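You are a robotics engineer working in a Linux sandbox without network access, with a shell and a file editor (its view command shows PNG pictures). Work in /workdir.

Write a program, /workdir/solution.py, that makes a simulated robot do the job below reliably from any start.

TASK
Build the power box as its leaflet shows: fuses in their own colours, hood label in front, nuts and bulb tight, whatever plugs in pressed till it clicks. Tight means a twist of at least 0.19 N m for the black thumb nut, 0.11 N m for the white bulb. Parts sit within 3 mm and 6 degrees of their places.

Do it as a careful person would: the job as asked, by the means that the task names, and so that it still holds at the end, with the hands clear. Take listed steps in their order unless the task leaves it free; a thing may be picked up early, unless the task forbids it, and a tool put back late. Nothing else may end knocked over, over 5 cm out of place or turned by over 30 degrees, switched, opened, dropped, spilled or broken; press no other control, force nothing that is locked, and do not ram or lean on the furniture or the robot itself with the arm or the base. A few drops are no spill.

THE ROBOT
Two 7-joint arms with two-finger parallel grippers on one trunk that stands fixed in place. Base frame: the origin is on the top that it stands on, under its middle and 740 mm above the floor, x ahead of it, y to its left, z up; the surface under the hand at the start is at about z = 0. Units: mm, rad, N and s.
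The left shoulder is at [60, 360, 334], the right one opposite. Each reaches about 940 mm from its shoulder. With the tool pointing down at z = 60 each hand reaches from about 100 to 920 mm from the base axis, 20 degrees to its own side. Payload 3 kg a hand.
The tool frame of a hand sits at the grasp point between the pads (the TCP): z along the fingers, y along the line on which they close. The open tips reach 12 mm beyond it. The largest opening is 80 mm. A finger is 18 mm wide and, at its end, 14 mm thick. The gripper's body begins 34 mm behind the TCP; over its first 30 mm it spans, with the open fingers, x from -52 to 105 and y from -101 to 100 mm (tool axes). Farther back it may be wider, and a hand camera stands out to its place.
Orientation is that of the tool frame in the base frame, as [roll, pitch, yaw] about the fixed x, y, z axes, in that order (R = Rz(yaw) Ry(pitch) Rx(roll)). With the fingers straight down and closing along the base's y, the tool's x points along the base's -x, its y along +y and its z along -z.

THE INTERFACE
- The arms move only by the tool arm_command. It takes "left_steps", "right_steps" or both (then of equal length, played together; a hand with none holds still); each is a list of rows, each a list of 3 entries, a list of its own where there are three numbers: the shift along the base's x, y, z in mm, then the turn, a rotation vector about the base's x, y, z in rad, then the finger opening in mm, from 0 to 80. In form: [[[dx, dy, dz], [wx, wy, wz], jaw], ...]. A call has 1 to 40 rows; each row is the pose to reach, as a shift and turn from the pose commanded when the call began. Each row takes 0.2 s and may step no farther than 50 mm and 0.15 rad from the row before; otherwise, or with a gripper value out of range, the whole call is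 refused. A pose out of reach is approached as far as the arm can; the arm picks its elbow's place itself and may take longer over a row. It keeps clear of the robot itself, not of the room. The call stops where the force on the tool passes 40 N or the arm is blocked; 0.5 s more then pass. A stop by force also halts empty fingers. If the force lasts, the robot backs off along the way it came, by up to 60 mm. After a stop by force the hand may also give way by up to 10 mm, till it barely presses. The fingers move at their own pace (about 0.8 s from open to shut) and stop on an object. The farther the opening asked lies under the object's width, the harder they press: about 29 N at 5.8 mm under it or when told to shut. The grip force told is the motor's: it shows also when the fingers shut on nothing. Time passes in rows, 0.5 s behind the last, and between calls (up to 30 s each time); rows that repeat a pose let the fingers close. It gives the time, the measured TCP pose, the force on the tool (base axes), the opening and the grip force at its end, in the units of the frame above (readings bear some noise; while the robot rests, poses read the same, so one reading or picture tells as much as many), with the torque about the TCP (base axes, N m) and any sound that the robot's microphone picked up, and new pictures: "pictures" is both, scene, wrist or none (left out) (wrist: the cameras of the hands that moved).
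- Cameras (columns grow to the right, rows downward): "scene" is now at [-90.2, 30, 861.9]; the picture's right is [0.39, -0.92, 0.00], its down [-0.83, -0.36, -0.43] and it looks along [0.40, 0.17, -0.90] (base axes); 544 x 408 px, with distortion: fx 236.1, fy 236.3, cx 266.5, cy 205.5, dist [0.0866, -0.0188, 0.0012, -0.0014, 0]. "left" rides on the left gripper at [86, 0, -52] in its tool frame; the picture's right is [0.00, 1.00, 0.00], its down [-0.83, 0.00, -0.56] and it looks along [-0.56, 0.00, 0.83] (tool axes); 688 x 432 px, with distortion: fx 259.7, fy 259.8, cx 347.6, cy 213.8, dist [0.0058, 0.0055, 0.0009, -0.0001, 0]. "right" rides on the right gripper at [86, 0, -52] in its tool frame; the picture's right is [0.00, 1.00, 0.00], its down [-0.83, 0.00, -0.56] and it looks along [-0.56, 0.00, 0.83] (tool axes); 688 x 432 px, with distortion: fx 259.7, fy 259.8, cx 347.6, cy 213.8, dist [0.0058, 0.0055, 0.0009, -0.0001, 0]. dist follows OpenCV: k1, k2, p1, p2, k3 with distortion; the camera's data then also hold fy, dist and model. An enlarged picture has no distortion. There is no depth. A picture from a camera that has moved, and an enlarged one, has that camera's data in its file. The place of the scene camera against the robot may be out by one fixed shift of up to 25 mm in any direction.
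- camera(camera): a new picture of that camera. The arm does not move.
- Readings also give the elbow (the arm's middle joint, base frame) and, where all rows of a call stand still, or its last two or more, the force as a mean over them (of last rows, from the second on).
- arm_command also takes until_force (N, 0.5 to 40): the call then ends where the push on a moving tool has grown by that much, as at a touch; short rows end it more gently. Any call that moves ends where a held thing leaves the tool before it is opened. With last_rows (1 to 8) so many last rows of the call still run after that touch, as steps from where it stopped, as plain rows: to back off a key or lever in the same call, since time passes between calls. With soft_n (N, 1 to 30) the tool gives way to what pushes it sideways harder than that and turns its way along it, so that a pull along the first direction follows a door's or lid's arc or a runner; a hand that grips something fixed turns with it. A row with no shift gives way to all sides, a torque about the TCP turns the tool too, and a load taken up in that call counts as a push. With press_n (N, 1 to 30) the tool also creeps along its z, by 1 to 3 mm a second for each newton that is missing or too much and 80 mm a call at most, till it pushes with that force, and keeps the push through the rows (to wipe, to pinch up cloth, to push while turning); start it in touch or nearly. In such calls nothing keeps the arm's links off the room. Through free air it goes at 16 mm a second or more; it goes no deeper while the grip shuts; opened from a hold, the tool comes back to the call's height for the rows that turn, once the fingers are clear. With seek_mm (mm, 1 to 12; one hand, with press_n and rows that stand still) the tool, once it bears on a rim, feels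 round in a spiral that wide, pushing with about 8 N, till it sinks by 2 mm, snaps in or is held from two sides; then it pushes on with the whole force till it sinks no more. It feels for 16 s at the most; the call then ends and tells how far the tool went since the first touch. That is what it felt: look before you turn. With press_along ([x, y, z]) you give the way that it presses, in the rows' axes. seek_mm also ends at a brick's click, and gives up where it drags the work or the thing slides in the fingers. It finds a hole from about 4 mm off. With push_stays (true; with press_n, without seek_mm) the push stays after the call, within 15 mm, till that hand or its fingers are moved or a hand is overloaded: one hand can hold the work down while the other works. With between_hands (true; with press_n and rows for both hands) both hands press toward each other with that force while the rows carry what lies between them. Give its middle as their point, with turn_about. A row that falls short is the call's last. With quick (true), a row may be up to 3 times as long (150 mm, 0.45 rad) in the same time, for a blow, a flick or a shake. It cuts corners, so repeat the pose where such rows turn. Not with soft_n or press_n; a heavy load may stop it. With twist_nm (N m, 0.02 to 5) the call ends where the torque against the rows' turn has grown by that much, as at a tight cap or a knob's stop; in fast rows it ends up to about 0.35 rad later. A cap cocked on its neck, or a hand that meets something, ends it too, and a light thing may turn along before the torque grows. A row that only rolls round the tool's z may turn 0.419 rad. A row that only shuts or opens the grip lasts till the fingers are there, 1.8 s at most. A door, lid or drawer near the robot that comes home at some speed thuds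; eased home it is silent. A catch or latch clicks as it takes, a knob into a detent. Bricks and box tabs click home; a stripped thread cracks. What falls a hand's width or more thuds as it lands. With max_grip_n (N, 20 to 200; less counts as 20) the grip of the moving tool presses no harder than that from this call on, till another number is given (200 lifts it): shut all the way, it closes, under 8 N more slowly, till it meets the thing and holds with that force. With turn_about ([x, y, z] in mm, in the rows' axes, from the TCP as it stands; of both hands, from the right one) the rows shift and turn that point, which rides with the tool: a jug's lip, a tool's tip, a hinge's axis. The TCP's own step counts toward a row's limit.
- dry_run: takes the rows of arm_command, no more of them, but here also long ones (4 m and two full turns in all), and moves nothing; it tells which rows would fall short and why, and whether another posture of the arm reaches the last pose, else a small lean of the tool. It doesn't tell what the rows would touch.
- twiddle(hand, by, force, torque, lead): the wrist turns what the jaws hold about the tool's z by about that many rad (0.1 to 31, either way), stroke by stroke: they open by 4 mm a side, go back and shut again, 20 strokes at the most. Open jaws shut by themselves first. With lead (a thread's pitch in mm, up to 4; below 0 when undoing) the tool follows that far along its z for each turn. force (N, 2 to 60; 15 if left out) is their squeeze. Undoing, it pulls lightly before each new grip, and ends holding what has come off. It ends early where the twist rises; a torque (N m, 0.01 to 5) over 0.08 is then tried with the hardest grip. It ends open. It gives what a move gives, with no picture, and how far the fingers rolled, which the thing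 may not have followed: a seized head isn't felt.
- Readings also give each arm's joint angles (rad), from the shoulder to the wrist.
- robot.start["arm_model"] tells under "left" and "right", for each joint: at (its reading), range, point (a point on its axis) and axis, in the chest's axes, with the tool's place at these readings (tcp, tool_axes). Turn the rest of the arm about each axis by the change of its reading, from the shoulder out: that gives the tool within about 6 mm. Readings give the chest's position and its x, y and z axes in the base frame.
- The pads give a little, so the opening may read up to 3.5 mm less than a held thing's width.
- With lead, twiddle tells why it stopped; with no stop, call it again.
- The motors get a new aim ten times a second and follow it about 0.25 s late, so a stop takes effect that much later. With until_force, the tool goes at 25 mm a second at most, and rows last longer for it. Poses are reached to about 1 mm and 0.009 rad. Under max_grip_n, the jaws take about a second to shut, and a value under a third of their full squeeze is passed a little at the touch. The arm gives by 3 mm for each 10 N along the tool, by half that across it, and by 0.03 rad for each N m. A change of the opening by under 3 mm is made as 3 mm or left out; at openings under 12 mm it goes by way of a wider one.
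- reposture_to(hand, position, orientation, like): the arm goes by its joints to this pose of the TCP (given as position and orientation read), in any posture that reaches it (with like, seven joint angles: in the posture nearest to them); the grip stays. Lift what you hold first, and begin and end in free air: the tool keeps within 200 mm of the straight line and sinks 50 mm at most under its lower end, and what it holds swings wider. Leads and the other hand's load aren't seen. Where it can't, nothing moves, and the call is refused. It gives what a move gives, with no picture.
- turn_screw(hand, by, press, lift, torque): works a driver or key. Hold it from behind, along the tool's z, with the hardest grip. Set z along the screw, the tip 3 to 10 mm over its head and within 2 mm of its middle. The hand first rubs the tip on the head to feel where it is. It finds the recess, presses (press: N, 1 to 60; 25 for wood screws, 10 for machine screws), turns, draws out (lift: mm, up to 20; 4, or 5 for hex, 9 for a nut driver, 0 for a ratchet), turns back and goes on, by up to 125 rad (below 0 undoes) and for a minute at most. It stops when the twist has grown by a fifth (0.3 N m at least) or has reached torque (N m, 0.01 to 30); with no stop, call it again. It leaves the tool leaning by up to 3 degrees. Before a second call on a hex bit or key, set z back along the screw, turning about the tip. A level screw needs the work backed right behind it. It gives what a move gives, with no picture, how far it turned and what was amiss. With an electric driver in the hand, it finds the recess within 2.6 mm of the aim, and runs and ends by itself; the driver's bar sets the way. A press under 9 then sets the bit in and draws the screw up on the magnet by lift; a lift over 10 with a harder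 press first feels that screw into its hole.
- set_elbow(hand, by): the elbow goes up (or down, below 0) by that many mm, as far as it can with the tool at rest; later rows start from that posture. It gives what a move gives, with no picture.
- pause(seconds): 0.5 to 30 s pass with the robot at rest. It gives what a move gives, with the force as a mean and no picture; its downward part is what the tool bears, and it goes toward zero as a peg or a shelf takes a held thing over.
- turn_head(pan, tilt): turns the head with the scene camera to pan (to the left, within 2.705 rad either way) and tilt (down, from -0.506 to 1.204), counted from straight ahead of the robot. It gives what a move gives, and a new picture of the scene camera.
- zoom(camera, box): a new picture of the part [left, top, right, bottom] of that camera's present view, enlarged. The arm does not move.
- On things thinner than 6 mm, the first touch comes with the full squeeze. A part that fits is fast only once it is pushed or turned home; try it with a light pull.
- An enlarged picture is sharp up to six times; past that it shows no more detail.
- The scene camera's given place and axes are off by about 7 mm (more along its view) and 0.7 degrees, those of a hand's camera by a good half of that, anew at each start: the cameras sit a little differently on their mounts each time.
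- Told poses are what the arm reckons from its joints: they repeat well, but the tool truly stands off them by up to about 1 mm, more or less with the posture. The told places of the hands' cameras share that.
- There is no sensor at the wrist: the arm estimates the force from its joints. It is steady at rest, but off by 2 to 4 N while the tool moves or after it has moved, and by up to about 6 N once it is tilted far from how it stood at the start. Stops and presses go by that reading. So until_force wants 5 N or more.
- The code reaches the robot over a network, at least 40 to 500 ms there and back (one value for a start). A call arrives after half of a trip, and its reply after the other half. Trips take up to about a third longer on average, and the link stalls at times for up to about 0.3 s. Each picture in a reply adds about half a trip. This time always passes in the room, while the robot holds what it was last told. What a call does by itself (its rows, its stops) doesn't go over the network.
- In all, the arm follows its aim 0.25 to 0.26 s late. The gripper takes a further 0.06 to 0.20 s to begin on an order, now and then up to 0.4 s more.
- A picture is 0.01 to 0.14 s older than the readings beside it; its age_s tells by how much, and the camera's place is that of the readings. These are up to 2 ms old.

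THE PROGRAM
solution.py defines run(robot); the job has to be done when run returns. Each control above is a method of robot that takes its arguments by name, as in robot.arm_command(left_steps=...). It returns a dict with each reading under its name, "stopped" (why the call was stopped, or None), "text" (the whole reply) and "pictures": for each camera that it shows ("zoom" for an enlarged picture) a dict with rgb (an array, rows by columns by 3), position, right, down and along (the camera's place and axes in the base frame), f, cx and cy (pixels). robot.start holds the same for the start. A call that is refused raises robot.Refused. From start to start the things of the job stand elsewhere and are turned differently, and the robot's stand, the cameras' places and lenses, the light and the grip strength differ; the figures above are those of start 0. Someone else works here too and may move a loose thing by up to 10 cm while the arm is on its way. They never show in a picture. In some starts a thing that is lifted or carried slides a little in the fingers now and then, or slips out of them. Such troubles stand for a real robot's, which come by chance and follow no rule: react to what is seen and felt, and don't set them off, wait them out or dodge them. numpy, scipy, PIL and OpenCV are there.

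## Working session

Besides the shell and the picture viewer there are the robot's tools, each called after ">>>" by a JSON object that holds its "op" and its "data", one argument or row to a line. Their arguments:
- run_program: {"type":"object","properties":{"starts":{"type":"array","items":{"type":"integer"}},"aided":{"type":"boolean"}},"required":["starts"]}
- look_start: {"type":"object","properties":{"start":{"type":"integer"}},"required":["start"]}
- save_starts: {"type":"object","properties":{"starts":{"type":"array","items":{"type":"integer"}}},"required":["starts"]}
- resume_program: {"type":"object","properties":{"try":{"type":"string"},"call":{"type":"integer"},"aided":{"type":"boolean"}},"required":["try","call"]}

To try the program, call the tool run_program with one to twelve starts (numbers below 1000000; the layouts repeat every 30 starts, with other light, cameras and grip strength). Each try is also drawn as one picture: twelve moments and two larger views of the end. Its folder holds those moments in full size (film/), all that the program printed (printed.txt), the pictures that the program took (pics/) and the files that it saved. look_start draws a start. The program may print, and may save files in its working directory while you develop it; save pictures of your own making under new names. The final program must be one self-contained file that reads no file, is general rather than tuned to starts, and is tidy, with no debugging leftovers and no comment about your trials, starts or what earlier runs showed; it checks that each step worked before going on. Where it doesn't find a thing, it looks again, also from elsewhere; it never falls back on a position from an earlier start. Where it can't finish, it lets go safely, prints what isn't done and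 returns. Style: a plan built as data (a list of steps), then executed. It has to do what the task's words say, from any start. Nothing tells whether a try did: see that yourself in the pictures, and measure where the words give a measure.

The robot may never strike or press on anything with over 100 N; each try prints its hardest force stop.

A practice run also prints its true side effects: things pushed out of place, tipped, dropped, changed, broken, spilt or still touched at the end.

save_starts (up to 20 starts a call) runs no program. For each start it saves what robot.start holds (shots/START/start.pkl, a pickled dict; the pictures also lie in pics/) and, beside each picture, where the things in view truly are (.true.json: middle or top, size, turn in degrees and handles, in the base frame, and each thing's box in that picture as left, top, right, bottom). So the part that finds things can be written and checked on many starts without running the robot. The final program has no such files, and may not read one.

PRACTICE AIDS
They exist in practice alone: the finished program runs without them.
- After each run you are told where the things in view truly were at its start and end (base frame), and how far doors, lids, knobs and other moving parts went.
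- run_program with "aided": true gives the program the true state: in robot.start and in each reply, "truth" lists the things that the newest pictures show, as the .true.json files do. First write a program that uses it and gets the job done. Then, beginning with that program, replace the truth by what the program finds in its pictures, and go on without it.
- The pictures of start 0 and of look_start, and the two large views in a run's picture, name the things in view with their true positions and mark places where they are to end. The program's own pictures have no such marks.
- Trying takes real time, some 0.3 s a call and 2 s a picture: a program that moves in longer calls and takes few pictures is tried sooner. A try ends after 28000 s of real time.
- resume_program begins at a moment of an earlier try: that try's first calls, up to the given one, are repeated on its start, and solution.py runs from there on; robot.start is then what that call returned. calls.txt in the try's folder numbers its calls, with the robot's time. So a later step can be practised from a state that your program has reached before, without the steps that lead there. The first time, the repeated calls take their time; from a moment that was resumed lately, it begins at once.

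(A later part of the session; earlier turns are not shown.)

```bash
cd /workdir; cat src/50_search.py; cat src/80_bench.py
```

```text
# ---------------------------------------------------------------------------
# Finding things
# ---------------------------------------------------------------------------

RESTING = 0.35


def table_colour(view):
    """The colour of the table in a view of most of it."""
    pixels = view.project(np.mgrid[0:550:10, -400:400:10, 0:1].reshape(3, -1).T)
    columns, rows = pixels[view.inside(pixels)].astype(int).T
    return np.median(view.rgb[rows, columns], 0)


def suitabilities(rgb, table):
    """How well pixels suit each of COLOURS, judged against the table's colour."""
    def suitability(bounds):
        inside = [np.minimum(f - low, high - f) / soft for f, (low, high), soft in zip(features, bounds, (0.04, 0.04, 0.12))]
        return np.clip(np.minimum.reduce(inside), -1, 1)

    logs = np.log((rgb + np.float32(8)) / np.float32(table + 8))
    features = logs[..., 0] - logs[..., 1], logs[..., 2] - logs[..., 1], logs.max(-1)
    maps, black = {colour: suitability(bounds) for colour, bounds in COLOURS.items()}, suitability(BLACK)
    for colour, also in (("dark", black), ("green", np.minimum(black, 0.4)), ("print", np.minimum(-maps["table"], 0.15))):
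        maps[colour] = np.maximum(maps[colour], also)
    return list(maps.values())


class Tints:
    """How well each pixel of a view suits each of COLOURS, from -1 to 1; 0 where the fingers are in the way."""

    TAKEN = -0.3

    def __init__(self, view, table):
        self.view, self.reserved = view, np.zeros(view.rgb.shape[:2], bool)
        self.maps, smooth = np.zeros((len(COLOURS), *view.rgb.shape[:2]), np.float16), cv2.GaussianBlur(view.rgb, (3, 3), 0)
        for top in range(0, len(smooth), 64):
            self.maps[:, top:top + 64] = suitabilities(smooth[top:top + 64], table)
        self.maps[:, view.rgb.max(-1) == 0] = 0
        for shape, frame in view.screens:
            for solid in shape.solids:
                self.maps[(slice(None), *self.cover(frame(solid.rings), 1.5))] = 0

    def of(self, colour):
        return self.maps[list(COLOURS).index(colour)]

    def cover(self, corners, margin):
        """Rows and columns of the pixels on a convex body, or up to `margin` mm beside it."""
        points = self.view.before(corners.reshape(-1, 3))
        if len(points) == 0:
            return np.zeros((2, 0), int)
        hull = cv2.convexHull(np.round(self.view.project(points)).astype(np.int32))
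        mask = np.zeros(self.maps.shape[1:], np.uint8)
        cv2.fillConvexPoly(mask, hull, 1)
        cv2.polylines(mask, [hull], True, 1, 1 + int(2 * margin * self.view.focal[0] / max(self.view.depth(points).mean(), 50)))
        x, y, wide, high = cv2.boundingRect(mask)
        rows, columns = np.nonzero(mask[y:y + high, x:x + wide])
        return rows + y, columns + x

    def reserve(self, corners):
        """Keeps the pixels on a body in the search, whatever lies around it."""
        self.reserved[tuple(self.cover(corners, 3))] = True

    def explain(self, solids, frame):
        """Takes the pixels that these solids account for out of the search for other things."""
        for solid in (s for s in solids if s.colour):
            rows, columns = self.cover(frame(solid.rings), 8 if solid.colour == "card" else 3)
            own = ~self.reserved[rows, columns]
            if solid.colour in COLOURS:
                own &= self.of(solid.colour)[rows, columns] > -0.9
            rows, columns = rows[own], columns[own]
            self.maps[:, rows, columns] = np.where(self.maps[:, rows, columns] == 0, 0, self.TAKEN)

    def confine(self, outline):
        """Takes all that lies beyond the table out of the search."""
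        inside = np.zeros(self.maps.shape[1:], bool)
        inside[tuple(self.cover(np.c_[outline, np.zeros(4)], 0))] = True
        self.maps[:, ~inside] = np.minimum(self.maps[:, ~inside], 0)

    def at(self, colours, points):
        pixels = self.view.project(points) + 0.5
        inside = self.view.inside(pixels)
        pixels = np.where(inside[..., None], pixels, 0).astype(int)
        return self.maps[colours, pixels[..., 1], pixels[..., 0]] * inside

    def around(self, colour, points, radius):
        """The mean suitability for a colour within about `radius` mm of each point."""
        shrink = max(1, round(radius * self.view.focal[0] / self.view.depth(points).mean() / 2))
        small = cv2.resize(np.maximum(np.float32(self.of(colour)), 0), None, fx=1 / shrink, fy=1 / shrink,
                           interpolation=cv2.INTER_AREA)
        pixels = self.view.project(points)
        columns, rows = np.clip(pixels / shrink, 0, np.array(small.shape[::-1]) - 1).astype(int).T
        return cv2.GaussianBlur(small, (0, 0), 1.2)[rows, columns] * self.view.inside(pixels)

    def agreement(self, kind, places, axes):
        """For many poses of a kind: the area that shows in its colours less that which doesn't, and all that shows."""
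        points, normals, colours = kind.paint
        points = placed(points, places, axes)
        rays = self.view.frame.p - points
        facing = np.maximum(0, np.einsum("npi,npi->np", rays, normals @ axes.transpose(0, 2, 1)))
        facing *= self.view.frame.p[2] ** 2 * np.einsum("npi,npi->np", rays, rays) ** -1.5
        values = self.at(colours, points)
        return (facing * values).sum(1), (facing * (values != 0)).sum(1)


def table_outline(tints):
    """The table's corners, from where its colour shows."""
    grid = np.mgrid[-150:900:10, -1100:1100:10, 0:1][..., 0].transpose(1, 2, 0)
    shows = np.any([t.at(0, grid) > 0 for t in tints], 0)
    labels, count = ndimage.label(ndimage.binary_dilation(ndimage.binary_opening(shows, iterations=2)))
    sizes = np.bincount(labels[labels > 0])
    return cv2.boxPoints(cv2.minAreaRect(grid[sizes[labels] > 0.08 * sizes.max()][:, :2].astype(np.float32)))


def within(outline, points, margin=0):
    """Which points lie inside a rectangle by at least the margin."""
    sides = outline[[1, 3]] - outline[0]
    along = (points[..., :2] - outline[0]) @ unit(sides).T
    return ((along > margin) & (along < np.linalg.norm(sides, axis=1) - margin)).all(-1)


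def usualness(kind, frame, floor=0):
    """A bonus for standing upright on the table or in a holder, none for resting in a known way, a penalty for any other pose."""
    slopes = np.abs(np.arccos(np.clip([R[2, 2] for R in (frame.R, np.eye(3), *kind.lying)], -1, 1)))
    like = np.abs(slopes[1:] - slopes[0]) < 0.09
    rests = np.abs(kind.lowest(frame) - np.array([0, kind.perch, floor])) < max(2, kind.radius / 35)
    return 0.08 if like[0] and rests[:2].any() else 0.0 if like.any() and rests.any() else -0.08


@dataclass
class Find:
    """A pose, how much its edges and all of it look like the thing (1 at best), and the edges and area that it explains."""
    frame: Frame
    support: float
    likeness: float
    evidence: np.ndarray
    bonus: float


def likeliest(finds):
    most = 1 + np.abs([find.evidence for find in finds]).max(0)
    return max(finds, key=lambda find: 0.5 * find.likeness + 0.35 * (find.evidence / most).sum() + find.bonus)


class Search:
    """A search for a kind of thing in some views, among others (shape, frame) that may hide it or hold it up."""

    def __init__(self, kind, tints, others):
        self.kind, self.tints, self.others = kind, tints, others
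        self.relief, self.tried = Relief(others), []

    def floor(self, points):
        return self.relief.heights(points, 0)

    def area(self, places, axes):
        return sum(t.agreement(self.kind, places, axes)[0] for t in self.tints)

    def peaks(self, spots, heights, count):
        """The points over the spots, at these heights, around which the main colour shows most."""
        kind, grid = self.kind, np.vstack([np.c_[spots, np.broadcast_to(z, len(spots))] for z in heights])
        heat = sum(t.around(kind.colour, grid, kind.radius / 3) for t in self.tints)
        for _ in range(count):
            best = grid[heat.argmax()]
            heat[np.linalg.norm((grid - best) * (1, 1, 0.5), axis=1) < 0.7 * kind.radius] = -np.inf
            self.tried.append(best)
            yield best

    def colour_pose(self, hearts, turns, lift, free=(0, 0, 1)):
        """The pose that covers the colours best, sought from each of the places with each of the turns.

        It turns only about the `free` axes; `lift` tells from its heart and its skin how far it has to rise."""
        def best_of(hearts, axes):
            places, shape = (hearts - axes @ kind.heart).reshape(-1, 3), axes.shape[:2]
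            rise = lift(hearts.reshape(-1, 3), placed(kind.skin, places, axes.reshape(-1, 3, 3)))[:, None] * Z
            scores = self.area(places + rise, axes.reshape(-1, 3, 3)).reshape(shape)
            best = np.arange(len(scores)), scores.argmax(1)
            return (hearts + rise.reshape(*shape, 3))[best], axes[best], scores[best]

        kind, rng = self.kind, np.random.default_rng(0)
        hearts, axes = np.broadcast_arrays(np.array(list(hearts))[:, None, :, None], np.array(turns))
        hearts, axes, scores = best_of(hearts[..., 0], axes)
        for size, keep in zip(np.geomspace(2, 0.06, 14), (12, 8, 6, 4, 3, 3, 2, 2, 2, 2, 2, 2, 2, 2)):
            top = np.argsort(-scores)[:keep]
            steps = rng.normal(size=(len(top), 50, 6)) * np.linspace(0, size, 50)[:, None]
            spins = Rotation.from_rotvec(steps[..., 3:].reshape(-1, 3) * free * 0.3).as_matrix().reshape(len(top), 50, 3, 3)
            hearts, axes, scores = best_of(hearts[top, None] + steps[..., :3] * kind.radius / 4, spins @ axes[top, None])
        best = scores.argmax()
        return Frame(hearts[best] - axes[best] @ kind.heart, axes[best])

    def standing(self, points):
        """The level of an upright thing at each place: in a holder if there is anything, else on the table."""
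        return self.kind.perch * (self.floor(points) > 0)

    def into_place(self, hearts, skins):
        return self.standing(hearts) - skins[..., 2].min(1)

    def onto_floor(self, hearts, skins):
        return self.floor(hearts) - skins[..., 2].min(1)

    def into_touch(self, hearts, skins):
        """The rise after which a pose neither floats nor is sunk in, but for a few points that may be in a hole."""
        gaps = np.sort(skins[..., 2] - self.floor(skins))
        return np.maximum(np.clip(0, -gaps[:, gaps.shape[1] // 5], 3 - gaps[:, 0]), -skins[..., 2].min(1))

    def quarter_turns(self, pose):
        """The pose, and those of its quarter turns about the vertical that the colours can't tell from it."""
        heart, kept = pose(self.kind.heart), []
        poses = [Frame(heart, about(Z, yaw)) @ pose.shifted(-heart) for yaw in (0, 180, 90, 270)]
        areas = self.area(*stacked(poses))
        for turned, area in zip(poses, areas):
            if not kept or (area > 0.7 * areas[0] and not any(self.kind.alike(turned, other, 7) for other in kept)):
                kept.append(self.kind.plain(turned))
        return kept

    def settled(self, pose):
        """An upright pose, slid along the line of sight until it stands on the table or in a holder, if that isn't far."""
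        sight, drop = pose(self.kind.middle) - self.tints[0].view.frame.p, pose.p[2] - self.standing(pose.p)
        return pose.shifted(-sight * drop / sight[2]) if pose.R[2, 2] > 0.99 and abs(drop) < 8 else pose

    def lain(self, pose):
        """A pose that is nearly one of lying on a floor, made exactly so; any other is only kept out of the table."""
        kind, floor = self.kind, self.floor(pose(self.kind.heart))
        for R, spin in itertools.product(kind.lying, kind.spins[:1 if kind.symmetry == ROUND else None]):
            up = kind.plain(pose).R @ (R @ spin.R)[2]
            if angle_between(up, Z) < 9 and abs(kind.lowest(pose) - floor) < 4:
                return kind.resting(*pose(kind.middle)[:2], turn(np.cross(up, Z)) @ pose.R, floor)
        return pose.raised(max(0, -1.5 - kind.lowest(pose)))

    def guesses(self, spots):
        """Poses worth a closer look, each with its doubt."""
        kind, floors, shift = self.kind, self.floor(spots), 2 + self.kind.radius / 60
        stances, turns = (np.eye(3), *kind.lying), np.array([about(Z, yaw) for yaw in np.arange(0, 360, 12)])
        cov = doubt((shift, shift, RESTING), (0.5 + kind.shaky, 0.5 + kind.shaky, 1 + 60 * shift / kind.radius))
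        options = [(np.eye(3), self.standing(spots), self.into_place)]
        options += [(R, floors, self.onto_floor) for R in stances[not floors.any():] if kind.grips]
        for R, levels, lift in options:
            hearts = self.peaks(spots, [levels + kind.resting(0, 0, R)(kind.heart)[2]], 5)
            yield from ((turned, cov) for turned in self.quarter_turns(self.colour_pose(hearts, turns @ R, lift)))
        if kind.grips:
            hearts = self.peaks(spots, np.arange(10, min(floors.max(), 120) + 70, 14), 4)
            yield kind.plain(self.colour_pose(hearts, np.vstack([turns @ R for R in stances]), self.into_touch, 1)), doubt(shift, 5)

    def plausibility(self, frame):
        """How usual a pose is, less a penalty if it floats or is sunk into other things, other than into a holder."""
        kind, heart = self.kind, frame(self.kind.heart)
        perched = kind.perch and frame.R[2, 2] > 0.95 and abs(frame.p[2] - kind.perch) < 4 and heart[2] > self.floor(heart)
        amiss = 0 if perched else abs(self.into_touch(heart[None], frame(kind.skin)[None])[0])
        return usualness(kind, frame, self.floor(heart)) - min(amiss / 50, 0.25)

    def appraise(self, pose, cov, bonus=0.0):
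        """Fits a pose to each view by itself, as the cameras don't quite agree."""
        kind = self.kind
        fits = [fit_edges([(kind.shape, t.view)], pose, cov, self.others) for t in self.tints]
        area, shown = sum(np.ravel(t.agreement(kind, *stacked([fit.frame]))) for t, fit in zip(self.tints, fits))
        found, length = np.array([fit.support * fit.shown for fit in fits]) + 1e-6, sum(fit.shown for fit in fits)
        frame = pose.nudged(np.average([pose.step_to(fit.frame) for fit in fits], 0, found))
        support = found.sum() / max(length, 25)
        likeness = 0.5 * support + 0.5 * area / max(shown, 0.12 * len(kind.paint[0]))
        return Find(frame, support, likeness, np.array([found.sum() - 0.3 * length, area]), bonus + self.plausibility(frame))

    def near(self, spots, expected=(), rounds=3):
        """The likeliest find near the spots; `expected` may hold more guesses."""
        kind, finds = self.kind, [self.appraise(*guess) for guess in (*expected, *self.guesses(spots))]
        best = likeliest(finds)
        if kind.twin is not None:
            best = likeliest([*finds, self.appraise(kind.twin_of(best.frame), doubt(1 + kind.radius / 60, 1))])
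        if kind.grips and best.support < 0.55:
            best = likeliest([best, self.appraise(best.frame, doubt(4, 5, pivot=best.frame.R @ kind.middle))])
        best.frame = self.lain(best.frame)
        spots = spots[np.linalg.norm(spots[:, None] - np.array(self.tried)[:, :2], axis=2).min(1) > 25]
        if best.likeness > 0.55 or rounds == 1 or len(spots) == 0:
            return best
        return max(best, self.near(spots, (), rounds - 1), key=lambda find: find.likeness + find.bonus)


# ---------------------------------------------------------------------------
# The bench: what stands where, and getting about in it
# ---------------------------------------------------------------------------

OPEN_AIR = (430, 0, 400)


@dataclass(eq=False)
class Thing:
    """A thing on its own, in a hand or built into another thing; `local` is its frame within that carrier's.

    `ghosts` are poses at which it was expected in vain, `searches` counts how often it wasn't found anywhere."""
    kind: Kind
    local: Frame
    carrier: object = None
    lost: bool = False
    ghosts: list = field(default_factory=list)
    searches: int = 0

    @property
    def frame(self):
        return self.carrier.frame @ self.local if self.carrier else self.local

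    @property
    def middle(self):
        return self.frame(self.kind.middle)

    @property
    def corners(self):
        return self.frame(self.kind.shape.corners)

    @property
    def top(self):
        return np.r_[self.middle[:2], self.corners[:, 2].max()]

    @property
    def height_doubt(self):
        return RESTING if usualness(self.kind, self.frame) >= 0 else 1.5

    def put(self, frame, carrier=None):
        self.local, self.carrier, self.lost = (carrier.frame.inv @ frame if carrier else frame), carrier, False

    def lose(self, last):
        self.local, self.carrier, self.lost = last, None, True

    def is_near(self, other, mm):
        return other is not self and np.linalg.norm(other.middle - self.middle) < self.kind.radius + other.kind.radius + mm

    def is_under(self, other):
        return self.kind.shape.gaps(self.frame.inv([(*other.middle[:2], 5)]))[0] < 10

    def bears(self, other):
        return not other.carrier and self.kind.shape.gaps(self.frame.inv(other.frame.p[None]))[0] < 0


def surroundings(outline):
    """The wall behind the table and the benches beside it."""
    (_, right), (far, left) = np.sort(outline, 0)[1:3]
    return Kind("surroundings", [block(far + 195, 0, 400, 2000, 0, 1500, None),
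                                 *(block(400, y, 1100, 800, 0, 280, None) for y in (right - 500, left + 500))], None)


class Bench:
    """Both arms and all things, and the ways between them."""

    def __init__(self, robot):
        readings = dict(robot.start)
        self.arms = [Arm(robot, readings, side) for side in ("left", "right")]
        self.things, self.fixtures, self.reliefs = [], [MOUNTS], {}

    def other(self, arm):
        return self.arms[arm is self.arms[0]]

    def first(self, kind):
        return next(thing for thing in self.things if thing.kind is kind)

    def relief(self, without=None):
        """The relief of all that isn't in a hand; it is made anew only when something has moved."""
        items = [(t.kind, t.frame) for t in self.things if t is not without and t.carrier not in self.arms]
        key = len(self.fixtures), *(frame.p.tobytes() for _, frame in items)
        if key not in self.reliefs:
            self.reliefs = {**dict(list(self.reliefs.items())[-1:]), key: Relief([(kind, Frame()) for kind in self.fixtures] + items)}
        return self.reliefs[key]

    def room(self, arm, without=None, standing=False):
        """The obstacles for one arm, with the other one parked or where it is standing."""
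        other = self.other(arm)
        return Room(self.relief(without), [*TRUNK, *other.chain.rods((other.q if standing else other.parking)[None])])

    def rooms(self, without):
        return {arm: self.room(arm, without) for arm in self.arms}

    def cargo(self, arm):
        return arm.load.local(arm.load.kind.skin) if arm.load else np.zeros((1, 3))

    def ways(self, arm, tools, prices, jaw, without=None, rise=0):
        """The ways to those of the tool poses that are clear and within reach, by their index."""
        room, (places, axes) = self.room(arm, without), stacked(tools)
        costs = np.where(room.over(placed(self.cargo(arm), places, axes), 4, 4), prices, np.inf)
        return ways_to(arm, room, places, axes, jaw, costs + room.crowding(places, axes, jaw), rise)

    def travel(self, way, rise=0):
        """Brings the tool to `rise` mm above a way's pose: up into the open, across by the joints, and down."""
        arm, start, goal = way.arm, way.arm.tool, way.tool.raised(rise)
        jaw = arm.jaw if arm.load else way.jaw
        (q,), (reached,) = arm.chain.solve(*stacked([goal]), way.q[None], 15, relax=False)
        route = reached and find_route(arm.chain, self.room(arm, standing=True), arm.q, q, max(arm.opening, jaw), self.cargo(arm))
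        if not route:
            self.back_off(arm)
            raise arm.failure(goal, "there is no clear way")
        up, swings, down = route
        try:
            arm.follow(up)
            for posture in swings:
                arm.swing(posture)
            if abs(jaw - arm.jaw) > 1:
                arm.set_jaw(jaw)
            arm.follow(down[1:-1])
        except Setback as setback:
            arm.failures.append(goal)
            if isinstance(setback, Balk) or arm.is_at(start, 10):
                self.back_off(arm)
            raise
        arm.move(goal)

    def go(self, way, rise=0):
        """Travels, with the other arm out of the way."""
        idle = self.other(way.arm)
        if not idle.parked:
            try:
                self.travel(Way(0, idle, idle.chain.pose(idle.parking), idle.parking, idle.jaw))
            except Setback:
                raise way.arm.failure(way.tool, "the other arm can't make room") from None
            idle.parked = True
        self.travel(way, rise)

    def back_off(self, arm):
        """Moves the tool a little toward the open; where the arm can't go that way, it feels for another."""
        start, rng = arm.tool, np.random.default_rng(len(arm.failures))
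        path = climb(arm.chain, self.room(arm, standing=True), arm.q, arm.opening, self.cargo(arm))
        way_out = start.shifted(40 * (Z if start.p[2] < 280 else unit(OPEN_AIR - start.p)))
        arm.glide(arm.chain.pose(path[:3][-1]) if len(path) > 1 else way_out)
        if arm.is_at(start, 6):
            arm.glide(start.shifted(20 * unit(Z + rng.normal(size=3))), until_force=6)
```

```bash
cd /workdir; cat src/40_parts.py; cat dev/t14.py; cat dev/build.sh dev/gox.sh dev/go.sh
```

```text
# ---------------------------------------------------------------------------
# The gripper, in its tool frame
# ---------------------------------------------------------------------------

def slab(x, y, z):
    """A level rectangle between two pairs of bounds."""
    return ring(np.mean(x), np.mean(y), z, np.ptp(x), np.ptp(y))


def loft(*rings):
    return Solid(rings, None, edges=False)


FINGER = Shape([loft(slab((-8.8, 9), (0, 15), -6.4), slab((-8.8, 9), (0, 14.2), 9.5), slab((-7, 7), (0, 13), 11.3)),
                loft(slab((-10.4, 10.4), (15, 24), -21.3), slab((-9, 9), (8, 15.4), -6.4)),
                loft(slab((-11.4, 11.4), (11.5, 26.5), -36), slab((-11.4, 11.4), (11.5, 26), -22))])
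PALM = Shape([loft(slab((-32, 32), (-101, 101), -110), slab((-32, 32), (-101, 101), -85),
                   slab((-21, 21), (-101, 101), -60), slab((-14, 14), (-100, 100), -34)),
              loft(slab((-52, -28), (-16, 16), -84), slab((-52, -28), (-16, 16), -46)),
              loft(slab((73, 110), (-16, 16), -87), slab((73, 110), (-16, 16), -47)),
              loft(slab((28, 82), (-12, 12), -100), slab((28, 82), (-12, 12), -70)),
              lathe(0, 0, [(46, -200), (46, -110)], None, 12, edges=False)])
HAND_BALLS = np.array([*((0, y, z, 21) for y in (-80, -40, 0, 40, 80) for z in (-53, -93)), (91, 0, -65, 15),
                       (57, 0, -86, 19), (-27, 0, -62, 28), *((0, 0, z, 44) for z in (-138, -195, -245)),
                       (0, 29, 6, 8), (0, -29, 6, 8), (0, 34, -28, 12), (0, -34, -28, 12)])
FINGER_SKIN, PALM_SKIN = FINGER.skin(4), PALM.skin(11)
PAD = np.array([(x, 0, z) for x in np.arange(-8.5, 9) for z in np.arange(-6, 11.3)])
FINGER_EDGES = np.array([
    [(9.0, 9.37, 9.1), (9.11, 9.32, -6.4)], [(8.05, 0.59, 9.77), (8.98, 14.2, 9.36)],
    [(8.98, 14.2, 9.36), (9.14, 14.25, -6.38)], [(9.12, 7.94, -6.42), (-7.87, 7.97, -6.38)],
    [(-7.87, 7.97, -6.38), (-7.94, 0.29, -6.15)], [(9.12, 7.94, -6.42), (10.52, 16.61, -21.57)],
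    [(9.14, 15.41, -6.13), (10.41, 24.06, -21.03)], [(11.39, 11.62, -23.57), (10.88, 15.91, -23.32)]])


def finger_frames(opening):
    return [flat(0, opening / 2), flat(0, -opening / 2, yaw=180)]


def finger_lines(opening):
    one = FINGER_EDGES + Y * opening / 2
    return Lines(*np.concatenate([one, one * (1, -1, 1)]).transpose(1, 0, 2))


# ---------------------------------------------------------------------------
# The parts; each frame sits under the middle of the part as it stands when built in
# ---------------------------------------------------------------------------

ROUND = 24
DEPTHS = (0, 4, 8, 11, 13, 15, 17)


@dataclass(frozen=True)
class Grip:
    """The pads close across `width`, along the bearing `across` of the part.

    `height` is where they hold it from straight above, `slanted` where they may hold it at a slant, and
    `depths` how far back from those places they may stay. On a ball they may also be rolled."""
    across: float
    width: float
    height: float
    slanted: tuple = ()
    depths: tuple = (0, 4, 8)
    rolls: tuple = (0,)


@dataclass(eq=False)
class Kind:
    """`symmetry` counts the like poses in a full turn about z; `lying` lists the other ways to rest on a table;
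    `perch` is how high it stands in its holder, and a `shaky` one is better put down lying.
    After the turn `twin` it looks nearly the same; if that is `subtle`, it shows only from very near."""
    name: str
    solids: list
    colour: str
    symmetry: int = 1
    grips: tuple = ()
    lying: tuple = ()
    perch: float = 0
    shaky: bool = False
    twin: np.ndarray = None
    subtle: bool = False

    @cached_property
    def radius(self):
        return np.linalg.norm(np.ptp(np.vstack([s.rings.reshape(-1, 3) for s in self.solids]), axis=0)) / 2

    @cached_property
    def shape(self):
        return Shape(self.solids, np.clip(self.radius / 40, 0.7, 2.5))

    @cached_property
    def middle(self):
        return (self.shape.corners.min(0) + self.shape.corners.max(0)) / 2

    @cached_property
    def skin(self):
        return self.shape.skin(np.clip(self.radius / 8, 5, 12))

    @cached_property
    def spins(self):
        return [flat(0, 0, yaw=360 * k / self.symmetry) for k in range(self.symmetry)]

    @cached_property
    def holds(self):
        """The ways to hold it from straight above, and all ways to hold it."""
        return [Holds(self, list(possible_holds(self, slanted))) for slanted in (False, True)]

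    @cached_property
    def paint(self):
        """Points on the bare coloured faces: their places, normals and indices into COLOURS."""
        patches = []
        for index, solid in enumerate(self.solids):
            if solid.colour in COLOURS:
                points, normals = solid.surface(min(self.radius / 7, 15))
                bare = self.shape.gaps(points + 0.4 * normals) > 0
                for mark in (s for s in self.solids[index + 1:] if s.mark):
                    planes = mark.faces()[2]
                    bare &= ((points - 0.5 * normals) @ planes[:, :3].T > planes[:, 3]).any(1)
                patches.append(np.c_[points, normals, np.full(len(points), list(COLOURS).index(solid.colour))][bare])
        patches = np.vstack(patches)
        return patches[:, :3], patches[:, 3:6], patches[:, 6].astype(int)

    @cached_property
    def heart(self):
        """The middle of the faces in its main colour."""
        return self.paint[0][self.paint[2] == list(COLOURS).index(self.colour)].mean(0)

    def plain(self, frame):
        """The like pose of a round part that has its x level and its y rising; any other part's as it is."""
        if self.symmetry != ROUND or abs(frame.R[2, 2]) > 0.9999:
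            return frame
        return frame @ flat(0, 0, yaw=np.degrees(np.arctan2(-frame.R[2, 0], frame.R[2, 1])))

    def nearest(self, frame, other):
        """Of the poses that are like `frame`, the one that is turned least from the other."""
        R, pitch = frame.R.T @ other.R, 360 / self.symmetry
        yaw = np.degrees(np.arctan2(R[1, 0] - R[0, 1], R[0, 0] + R[1, 1]))
        return frame @ flat(0, 0, yaw=yaw if self.symmetry == ROUND else pitch * round(yaw / pitch))

    def alike(self, a, b, mm, degrees=12):
        """Whether two poses of the part differ by less than this, at its middle."""
        return (a @ Frame(self.middle)).is_near(self.nearest(b, a) @ Frame(self.middle), mm, degrees)

    def twin_of(self, frame):
        return frame @ Frame(self.middle, self.twin) @ Frame(-self.middle)

    def lowest(self, frame):
        return frame(self.shape.corners)[:, 2].min()

    def resting(self, x, y, R, level=0.0):
        """The part turned by R, with its middle over (x, y) and its lowest point on the level."""
        return Frame((*((x, y) - (R @ self.middle)[:2]), level - (self.shape.corners @ R[2]).min()), R)


def both(make):
    return [make(side) for side in (-1, 1)]


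def fuse(colour):
    return Kind(f"{colour} fuse", [
        block(0, 0, 29, 9, 12, 34, colour, 1), *both(lambda s: block(8.5 * s, 0, 7.8, 1.5, 0, 12, "mirror")),
        *both(lambda s: slot(8.5 * s, 0, 4, 2.4, 34, "mirror"))], colour, 2,
        (Grip(90, 9, 27, (23,)), Grip(0, 29, 27, (17, 22, 27), DEPTHS)), (about(X, 90), about(Y, 90)), 8, True)


WELLS = [(x, y) for x in (-80, -40, 0) for y in (-26, 26)]
STUDS = (-112, 32)
GLOBE = [(22.5 * np.cos(a), 43.5 + 22.5 * np.sin(a)) for a in np.radians(np.arange(-60, 85, 12))]

CHASSIS = Kind("chassis", [
    block(0, 0, 288.2, 143.9, 0, 14, "steel", 3), slot(0, 0, 276.5, 132.5, 22, corner=2), slot(0, 0, 268.2, 124.1, 22),
    *both(lambda s: block(136.2 * s, 0, 4, 131, 14, 22, "dark", edges=False)),
    *both(lambda s: block(0, 64.1 * s, 275, 4, 14, 22, "dark", edges=False)),
    block(-40, 0, 120, 94, 14, 32, "dark", 3), *(circle(x, y, 16.6, 32) for x, y in WELLS),
    *(lathe(x, 0, [(6.9, 14), (6.9, 81.5)], "dark") for x in STUDS),
    *(lathe(x, 0, [(3, 81.5), (3, 99), (2.8, 100.5)], "steel") for x in STUDS),
    block(78, -42, 36, 18, 14, 30, "red", 2), block(78, 42, 36, 18, 14, 30, "blue", 2),
    *(slot(78 + x, y, 8.9, 2.5, 30) for x in (-8.5, 8.5) for y in (-42, 42)),
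    block(78, 0, 32.1, 32.1, 14, 30, "white", 2), *(slot(78 + x, y, 7.1, 2.5, 30) for x in (-8, 8) for y in (-8, 8)),
    block(119.1, 0, 11.4, 57, 14, 29.8, "dark"), slot(119.1, 0, 2.5, 48.6, 29.8)], "dark", twin=about(Z, 180))
CELL = Kind("cell", [
    lathe(0, 0, [(16, 0), (16, 65.3), (15.3, 66)], "blue"), circle(0, 0, 13.5, 66, "red"),
    lathe(0, 0, [(6.5, 66), (6.5, 68)], "steel")], "blue", ROUND, (Grip(0, 32, 61, (56, 45, 33, 21, 9), (0, 4)),),
    (about(X, 90), about(X, 180)), 14, twin=about(X, 180))
RED_FUSE, BLUE_FUSE = fuse("red"), fuse("blue")
RELAY = Kind("relay", [
    block(0, 0, 28, 28, 12, 38.5, "yellow", 1),
    *(block(x, y, 6.3, 1.5, 0, 12, "mirror") for x in (-8, 8) for y in (-8, 8))], "yellow", 2,
    (Grip(90, 28, 32, (27,)), Grip(0, 28, 32, (27,)), Grip(90, 28, 39)), (about(X, 90), about(Y, 90)),
    twin=about(Z, 90), subtle=True)
BOARD = Kind("charger board", [
    block(0, 0, 1.8, 47.5, 0, 58, "green"), block(0, 0, 9.6, 35.6, 36.4, 56.8, "mirror"),
    *both(lambda s: slot(3 * s, 0, 3.6, 35.6, 56.8, "white", edges=False))], "white", 2,
    (Grip(0, 9.6, 51, (47,)), Grip(90, 47.5, 51, (45, 35, 53), DEPTHS), Grip(0, 9.6, 56)),
    (about(Y, 84), about(X, 90)), 5, True)
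PLATE = Kind("contact plate", [
    block(0, 0, 168, 80, 0, 6, "orange", 10), block(0, 0, 59, 13, 6, 18, "dark", 1),
    *both(lambda s: circle(72 * s, 0, 3.5, 6)), *both(lambda s: slot(0, 26 * s, 108, 14, 6))], "orange", 2,
    (Grip(90, 13, 19, (21,), (0, 2)), Grip(0, 59, 19, (21,), (0, 2))))
NUT = Kind("thumb nut", [
    lathe(0, 0, [(12.4, 3.5), (12.4, 15)], "dark"), circle(0, 0, 3.1, 15),
    lathe(0, 0, [(7, 0), (7, 3.5)], "dark")], "dark", ROUND, (Grip(0, 25, 15, (9,), DEPTHS),),
    (about(X, 90), about(X, 180)), twin=about(X, 180))
HOOD = Kind("hood", [
    block(0, 0, 283.4, 139.6, 0, 105, "orange"), block(0, 0, 69.5, 14, 122.5, 135, "dark", 1),
    *both(lambda s: block(30 * s, 0, 9, 12, 105, 122.5, "dark", edges=False)),
    lathe(-92, 0, [(14, 105), (14, 124.5)], "white"), circle(-92, 0, 9, 124.5),
    lathe(92, 0, [(13, 105), (13, 121.5)], "dark"), circle(92, 0, 7.5, 121.5)], "orange", 1,
    (Grip(90, 14, 130, (129,), (0, 4)), Grip(0, 69.5, 130, (129,), (0, 4))), perch=14, twin=about(Z, 180))
PLUG = Kind("plug", [
    lathe(0, 0, [(4.75, 0), (4.75, 13)], "red"), lathe(0, 0, [(12, 13), (12, 19)], "red"),
    lathe(0, 0, [(7.3, 19), (7.3, 26.5)], "red"),
    lathe(0, 0, [(11.5, 26.5), (12.8, 28), (12.8, 40.3), (11.3, 42)], "red")], "red", ROUND,
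    (Grip(0, 25.5, 36, (33, 29)),), (about(X, 86), about(X, 180)), 6, True, about(X, 180))
BULB = Kind("bulb", [
    lathe(0, 0, [(6, 0), (6, 14)], "mirror"), lathe(0, 0, [(9, 14), (11, 24)], "white"), lathe(0, 0, GLOBE, "white")],
    "white", ROUND, (Grip(0, 45, 46, (43.5,), (2,), (0, -25, 25, -50, 50)),), (about(X, 68),), 6, True)
RACK = Kind("rack", [
    block(0, 0, 280, 70, 0, 20, "wood", 3), slot(10, 0, 24, 20, 20), circle(110, 0, 5.1, 20),
    *(slot(x, 0, 26, 2.7, 20) for x in (-110, -50)), slot(60, 0, 2.7, 49.5, 20)], "wood")
STAND = Kind("bulb stand", [lathe(0, 0, [(30, 0), (30, 22)], "wood"), circle(0, 0, 7, 22)], "wood", ROUND)
LEAFLET = Kind("leaflet", [
    Solid([slab((0.571 * z, 190 - 0.11 * z), (-211, 211), z) for z in np.linspace(0, 266, 12)], "card", edges=False),
    slot(0, 0, 306, 422, 0, "print").at(Frame((76, 0, 133), about(Y, -60.3)))], "print")
MOUNTS = Kind("robot's feet", [
    lathe(0, 0, [(53, 0), (53, 48)], "steel", edges=False), block(-20, 0, 156, 62, 0, 102, "steel", edges=False),
    *both(lambda s: block(18, 360 * s, 226, 190, 0, 18, "steel", 40, edges=False)),
    *both(lambda s: block(25, 360 * s, 210, 150, 0, 70, "steel", 50, edges=False))], "steel")
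COLUMNS = [*both(lambda s: lathe(60, 360 * s, [(70, 0), (70, 300)], "steel")), block(-20, 0, 80, 50, 100, 400, "steel")]

# The robot's fixed bodies as rods (end, end, radius), with the berth that it gives them.
TRUNK = [((3, 0, 100), (-175, 0, 860), 21), ((-60, 0, 75), (10, 0, 75), 38), ((0, 0, 0), (0, 0, 20), 62),
         *both(lambda s: ((59, 360 * s, 0), (59, 360 * s, 102), 112)),
         *both(lambda s: ((60, 360 * s, 140), (60, 360 * s, 334), 68))]
"""replays examine: t14.py run:call ..."""
from harness import *
import harness
from PIL import Image
class Fake:
    def __init__(s,d,n):
        calls=[int(l.split()[0]) for l in open(d+'/calls.txt') if l.split()[-1]=='zoom']
        s.files=[f for c,f in zip(calls,sorted(glob.glob(d+'/pics/*_zoom.png'),key=lambda f:int(os.path.basename(f).split('_')[0]))) if c>n]
    def zoom(s,**k):
        f=s.files.pop(0); return {'pictures':{'zoom':dict(json.load(open(f[:-3]+'json')),rgb=np.array(Image.open(f).convert('RGB')))}}
def replay(d,n):
    b=restore(None,f'{d}/ex_{n:04d}.pkl'); m=0
    for l in open(d+'/log.txt'):
        w=l.split()
        if w and w[0]=='examine' and m<=n: last=w
        if w and w[0].isdigit(): m=int(w[0])
        if m>n: break
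    arm=b.arms[last[1]=='right']; t=b.things[int(last[2])]; arm.robot=Fake(d,n); before=t.frame; out={}
    near=Search.near
    def nr(se,*a):
        out['f']=near(se,*a); out['v']=se.tints[0].view; return out['f']
    Search.near=nr
    try: b.examine(arm,t); msg='ok'
    except Setback as e: msg=str(e)[4:]
    finally: Search.near=near
    if 'f' not in out: print(n,msg); return None
    f=out['f']; print(d[-7:],n,t.kind.name[:6],np.round(before.p),'->',f.frame,'%.2f s%.2f b%.2f'%(f.likeness,f.support,f.bonus),msg[-12:])
    im=draw(out['v'],[(t.kind.shape,f.frame)],1,.7); return im
if __name__=='__main__':
    ims=[];labs=[]
    for a in sys.argv[1:]:
        d,ns=a.split(':'); d='/workdir/runs/'+d; have=sorted(int(f[-8:-4]) for f in glob.glob(d+'/ex_*.pkl'))
        for n in ns.split(','):
            n=min(h for h in have if h>=int(n)); im=replay(d,n)
            if im is not None: ims.append(im); labs.append(f'{d[-2:]}:{n}')
    if os.path.exists('v/a.png'): os.remove('v/a.png')
    mont('v/a.png',4,.45,ims,labs)
#!/bin/bash
cat /workdir/src/*.py > /workdir/solution.py && python -m pyflakes /workdir/solution.py 2>/dev/null; python -c "import ast;ast.parse(open('/workdir/solution.py').read())" && wc /workdir/solution.py
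#!/bin/bash
# gox.sh 'expression' : snapshots src+dev and writes a dev solution.py that runs the expression
S=/workdir/snap/$(date +%H%M%S); mkdir -p $S/dev $S/src; cp /workdir/src/*.py $S/src; cp /workdir/dev/{core,harness,tr,mont}.py $S/dev
cat > /workdir/solution.py <<F
import sys; sys.path.insert(0,'$S/dev')
from harness import *
def run(robot): $1
F
#!/bin/bash
# go.sh [state file] [stop] : snapshots src+dev and writes the dev solution.py
S=/workdir/snap/$(date +%H%M%S); mkdir -p $S/dev $S/src; cp /workdir/src/*.py $S/src; cp /workdir/dev/{core,harness,tr,mont}.py $S/dev
if [ -z "$1" -o "$1" = - ]; then B="whole(robot,${2:-16})"; else B="resume(robot,'/workdir/$1',${2:-16})"; fi
cat > /workdir/solution.py <<F
import sys; sys.path.insert(0,'$S/dev')
from harness import *
def run(robot): $B
F
```

```bash
cd /workdir/dev; ls -d ../runs/052*; time python t14.py 052_start12:605 052_start17:805,1136 052_start26:616,767,1062 052_start28:420 052_start10:2026 052_start22:1057 052_start8:943,745; cat harness.py
```

```text
../runs/052_start10
../runs/052_start12
../runs/052_start17
../runs/052_start203
../runs/052_start22
../runs/052_start25
../runs/052_start26
../runs/052_start28
../runs/052_start8
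../runs/052_start9
start12 605 red fu [215. 121.  22.] -> [236.5 122.3  35.1] [-90.2   0.   90. ] 0.56 s0.40 b-0.01  was thought
start17 805 relay [315. 127.  22.] -> [314.9 127.7  20.7] [-89.2   0.    0.1] -0.02 s0.95 b0.10 ok
start17 1136 thumb  [314. 318.  93.] -> [312.4 347.9  28.3] [ 0.5  0.  90. ] 0.31 s0.48 b0.00 where it was
start26 616 red fu [302. 188.  22.] -> [280.2 201.3  35.2] [62.3  0.  90. ] 0.58 s0.50 b0.00  was thought
start26 767 blue f [228. 227.  21.] -> [224.2 229.2  21.6] [62.2 -0.1 -0.3] 0.65 s0.54 b0.05 ok
start26 1062 charge [355. 258.   1.] -> [354.2 257.5   1. ] [59.9 84.  -0. ] 0.49 s0.57 b-0.08 ok
start28 420 red fu [294.  65.  21.] -> [292.   67.8  21.8] [ 2.7  0.  -0. ] 0.61 s0.53 b0.06 ok
start10 2026 thumb  [299. 148.  93.] -> [300.7 119.4  28.2] [-179.2    0.    90. ] 0.31 s0.36 b0.00 where it was
start22 1057 thumb  [278. 290.  91.] -> [279.5 300.   35.4] [ -9.5   0.  -85. ] 0.31 s0.71 b-0.08 where it was
_start8 943 charge [320. 209.  19.] -> [314.6 165.9  39. ] [-165.9   -0.    90. ] 0.27 s0.40 b0.00 where it was
_start8 745 blue f [269. 239.  22.] -> [263.9 219.5  35.6] [15.8 -0.  90. ] 0.88 s0.81 b-0.08  was thought
"""development harness: logs calls, saves / restores state"""
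from tr import *
import warnings; warnings.filterwarnings('ignore',message='Gimbal')
import resource, core, time, gzip, copyreg, io, builtins, traceback
KN={k.name:k for k in vars(core).values() if isinstance(k,Kind)}
D=np.array([1,1,1,57.3,57.3,57.3])
class Spy:
    def __init__(s,robot,n0=0):
        s._r=robot; s.n=n0; s.start=robot.start; s.Refused=robot.Refused; s.log=open('log.txt','w',buffering=1); G['spy']=s
    def __getattr__(s,name):
        f=getattr(s._r,name)
        def call(**k):
            s.n+=1
            a={x:(y if 'steps' not in x else '%dx(%.1f %.1f %.1f r%.1f j%.0f)'%(len(y),*y[-1][0],57.3*np.linalg.norm(y[-1][1]),y[-1][2])) for x,y in k.items() if x not in('like','orientation','position','press_along','turn_about')}
            try: r=f(**k)
            except s.Refused as e: s.n-=1; log(s.n,name[:6],k.get('hand'),np.round(k.get('position',0)),'REFUSED',str(e)[:60]); raise
            side=k.get('hand') or ('left' if 'left_steps' in k else 'right')
            if name!='zoom' and side+'_position' in r:
                known=('time_s','left_','right_','chest','head ','left joints','right joints','stops so far')
                rest=['touch' if 'changed by as much' in l else l for l in r['text'].split('\n') if l and not l.startswith(known)]
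                log(s.n,name[:6],side[0],' '.join(str(y) if 'steps' in x else f'{x}={y:.3g}' for x,y in a.items() if x!='hand'),'-> t',r['time_s'],*r[side+'_position'],'F',*r[side+'_contact_force'],'w',r[side+'_gripper_width'],r[side+'_grip_force'],*rest,
                    'Tz',r[side+'_wrist_torque'][2],*(['q',*r[side+'_joint angles']] if name=='reposture_to' else []))
            return r
        return call
G={}
def log(*a):
    if 'spy' in G: print(*a,file=G['spy'].log)
    elif G.get('echo'): print(*a)
class Pk(pickle.Pickler):
    def persistent_id(s,o):
        if isinstance(o,Kind) and o.name in KN: return o.name
        if isinstance(o,Spy): return 'spy'
        if isinstance(o,Relief): return 'rgb'
        if isinstance(o,np.ndarray) and o.ndim==3 and o.dtype==np.uint8: return 'rgb'
class Un(pickle.Unpickler):
    def persistent_load(s,p): return G.get('spy') if p=='spy' else None if p=='rgb' else KN[p]
def save(b,name):
    with gzip.open(f'state_{name}.pkl','wb',1) as f: Pk(f).dump((G['spy'].n,b))
    log('== state',name,'call',G['spy'].n)
def restore(robot,path):
    spy=Spy(robot) if robot else None; n,b=Un(gzip.open(path)).load()
    if spy: spy.n=n
    b.reliefs={}; b.__dict__.setdefault('expected',10)
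    for a in b.arms:
        if not hasattr(a,'parking'):
            a.choose_parking(b.first(CHASSIS).corners); a.parked&=a.parking[0]==-2.2
    if robot: b.arms[0].readings.update({k:v for k,v in robot.start.items() if k.startswith(('left_','right_'))})
    return b
def snap(view,items,label):
    if 'spy' in G: os.makedirs('s',exist_ok=True); cv2.imwrite('s%04d_%s.jpg'%(G['spy'].n,label.replace(' ','')),draw(view,items),[1,85])
def wrap(cls,name):
    def deco(g):
        f=getattr(cls,name); setattr(cls,name,lambda *a,**k:g(f,*a,**k))
    return deco
def keep(name,obj):
    if 'spy' in G and G.get('keep'):
        with gzip.open('k%04d_%s.pkl'%(G['spy'].n,name.replace(' ','')),'wb',1) as f: pickle.dump(obj,f)
@wrap(Lookout,'refit')
def _(f,b,t,views,*covs):
    old=t.frame; G['fits']=[]; ok=f(b,t,views,*covs); who=sys._getframe(2).f_code.co_name
    log('   fit',who,t.kind.name,' '.join('%.2f'%x.support for x in G['fits']),'n%d'%G['fits'][0].shown,np.round(np.r_[t.frame(t.kind.middle)-old(t.kind.middle),old.step_to(t.frame)[3:]*57.3],1),'' if ok else 'FAILED')
    if who!='examine': snap(views[-1],[(t.kind.shape,t.frame if ok else G['fits'][-1].frame)],who+'_'+t.kind.name)
    return ok
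_fe=core.fit_edges
@wrap(Handler,'comes_along')
def _(f,b,arm,h,*a):
    fits=[]
    def fe(*a): fits.append(_fe(*a)); G['v']=a[0][0][1]; return fits[-1]
    core.fit_edges=fe
    try: r=f(b,arm,h,*a)
    finally: core.fit_edges=_fe
    log('   along',h.kind.name,r,*['%.2f n%d'%(x.support,x.shown) for x in fits]); snap(G['v'],[(h.kind.shape,fits[int(r)].frame)],'along'); return r
@wrap(Lookout,'fit')
def _(f,*a):
    r=f(*a); G.setdefault('fits',[]).append(r); return r
@wrap(Search,'near')
def _(f,se,spots,expected=(),rounds=3):
    top=not G.get('in'); G['in']=True; kind=se.kind
    try: r=f(se,spots,expected,rounds)
    finally: G['in']=not top
    if top:
        log('   search',kind.name,'%.2f'%r.likeness,'s%.2f'%r.support,'b%.2f'%r.bonus,r.frame)
        if len(se.tints)==1: snap(se.tints[0].view,[(kind.shape,r.frame)],'search_'+kind.name)
    return r
core.print=lambda *a:None
@wrap(Lookout,'examine')
def _(f,b,arm,t):
    if 'spy' in G:
        with gzip.open('ex_%04d.pkl'%G['spy'].n,'wb',1) as o: Pk(o).dump((G['spy'].n,b))
        log('   examine',arm.side,b.things.index(t))
    return f(b,arm,t)
for cls,names in ((Handler,'take set_down put_aside touch free hand_over pass_on'),(Builder,'deliver screw find_again'),(Lookout,'relocate')):
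    for name in names.split():
        @wrap(cls,name)
        def _(f,b,*a,name=name):
            log('--',name,*['%s cost %.1f jaw %.0f %s'%(x.arm.side,x.cost,x.jaw,x.tool) if isinstance(x,Way) else '%s %s'%(x.kind.name,x.frame) if isinstance(x,Thing) else '' for x in a],'cpu %.0f'%time.process_time()); return f(b,*a)
@wrap(Builder,'advance')
def _(f,b,step):
    if 'spy' in G: save(b,'%04d'%G['spy'].n)
    try: return f(b,step)
    except Setback as e:
        log('!! SETBACK',e); G['sb']=G.get('sb',0)+1
        if G['sb']>G.get('maxsb',25): raise RuntimeError('too many setbacks')
        raise
def finish(b,stop=len(PLAN)):
    t0=time.time()
    try:
        while len(b.built)<stop and b.carry_out(PLAN[len(b.built)]): log('==== done',PLAN[len(b.built)-1].name)
    except Exception: traceback.print_exc(limit=-4); log(traceback.format_exc())
    b.let_go(); print('built',len(b.built),'calls',G['spy'].n,'cpu %.0f'%time.process_time(),'MB',resource.getrusage(0).ru_maxrss//1024)
def whole(robot,stop=len(PLAN)):
    b=Builder(Spy(robot)); b.survey(); finish(b,stop)
def resume(robot,path,stop=len(PLAN)): G['maxsb']=4; finish(restore(robot,path),stop)
def dropping(robot,p=0.7,first=0,stop=len(PLAN),path=None):
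    """lets parts fall over the host on purpose"""
    b=restore(robot,path) if path else Builder(Spy(robot))
    rng=np.random.default_rng(int(time.time()*1000)%2**31); G['maxsb']=10**6; seen=set(); deliver=Builder.deliver
    def dl(b,step,thing):
        if step.name not in seen and PLAN.index(step)>=first and rng.random()<p:
            arm=thing.carrier; seen.add(step.name)
            for _ in range(4):
                off=np.r_[rng.normal(size=2)*28,rng.uniform(0,25)]
                way=b.way_to_leave(arm,b.seat(step).shifted(off+Z*(step.rise-10)),10)
                if way: break
            if way:
                b.go(way,10); log('@@ DROP',step.name,np.round(off)); pass
                t,arm.load=arm.load,None; arm.set_jaw(arm.opening+7); arm.load=t; t.put(t.frame,arm); arm.set_jaw(0); log('@@ not dropped')
        seen.add(step.name); return deliver(b,step,thing)
    Builder.deliver=dl; core.MOVES_PER_STEP=22
    try:
        while len(b.built)<stop:
            step=PLAN[len(b.built)]
            if b.carry_out(step): log('==== done',step.name)
            else:
                log('==== FAILED',step.name); print('FAILED',G['spy'].n,step.name); b.let_go()
                spare=[t for t in b.things if t.kind is step.part and t not in b.built]
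                t=([t for t in spare if t.lost or b.first(step.host).is_under(t)] or spare)[0]; t.searches=1; b.built.append(t)
                if step.part is HOOD: break
    except Exception: traceback.print_exc(limit=-4); log(traceback.format_exc())
    b.let_go(); print('built',len(b.built),'calls',G['spy'].n)
real	0m11.511s
user	0m11.401s
sys	0m0.292s
```

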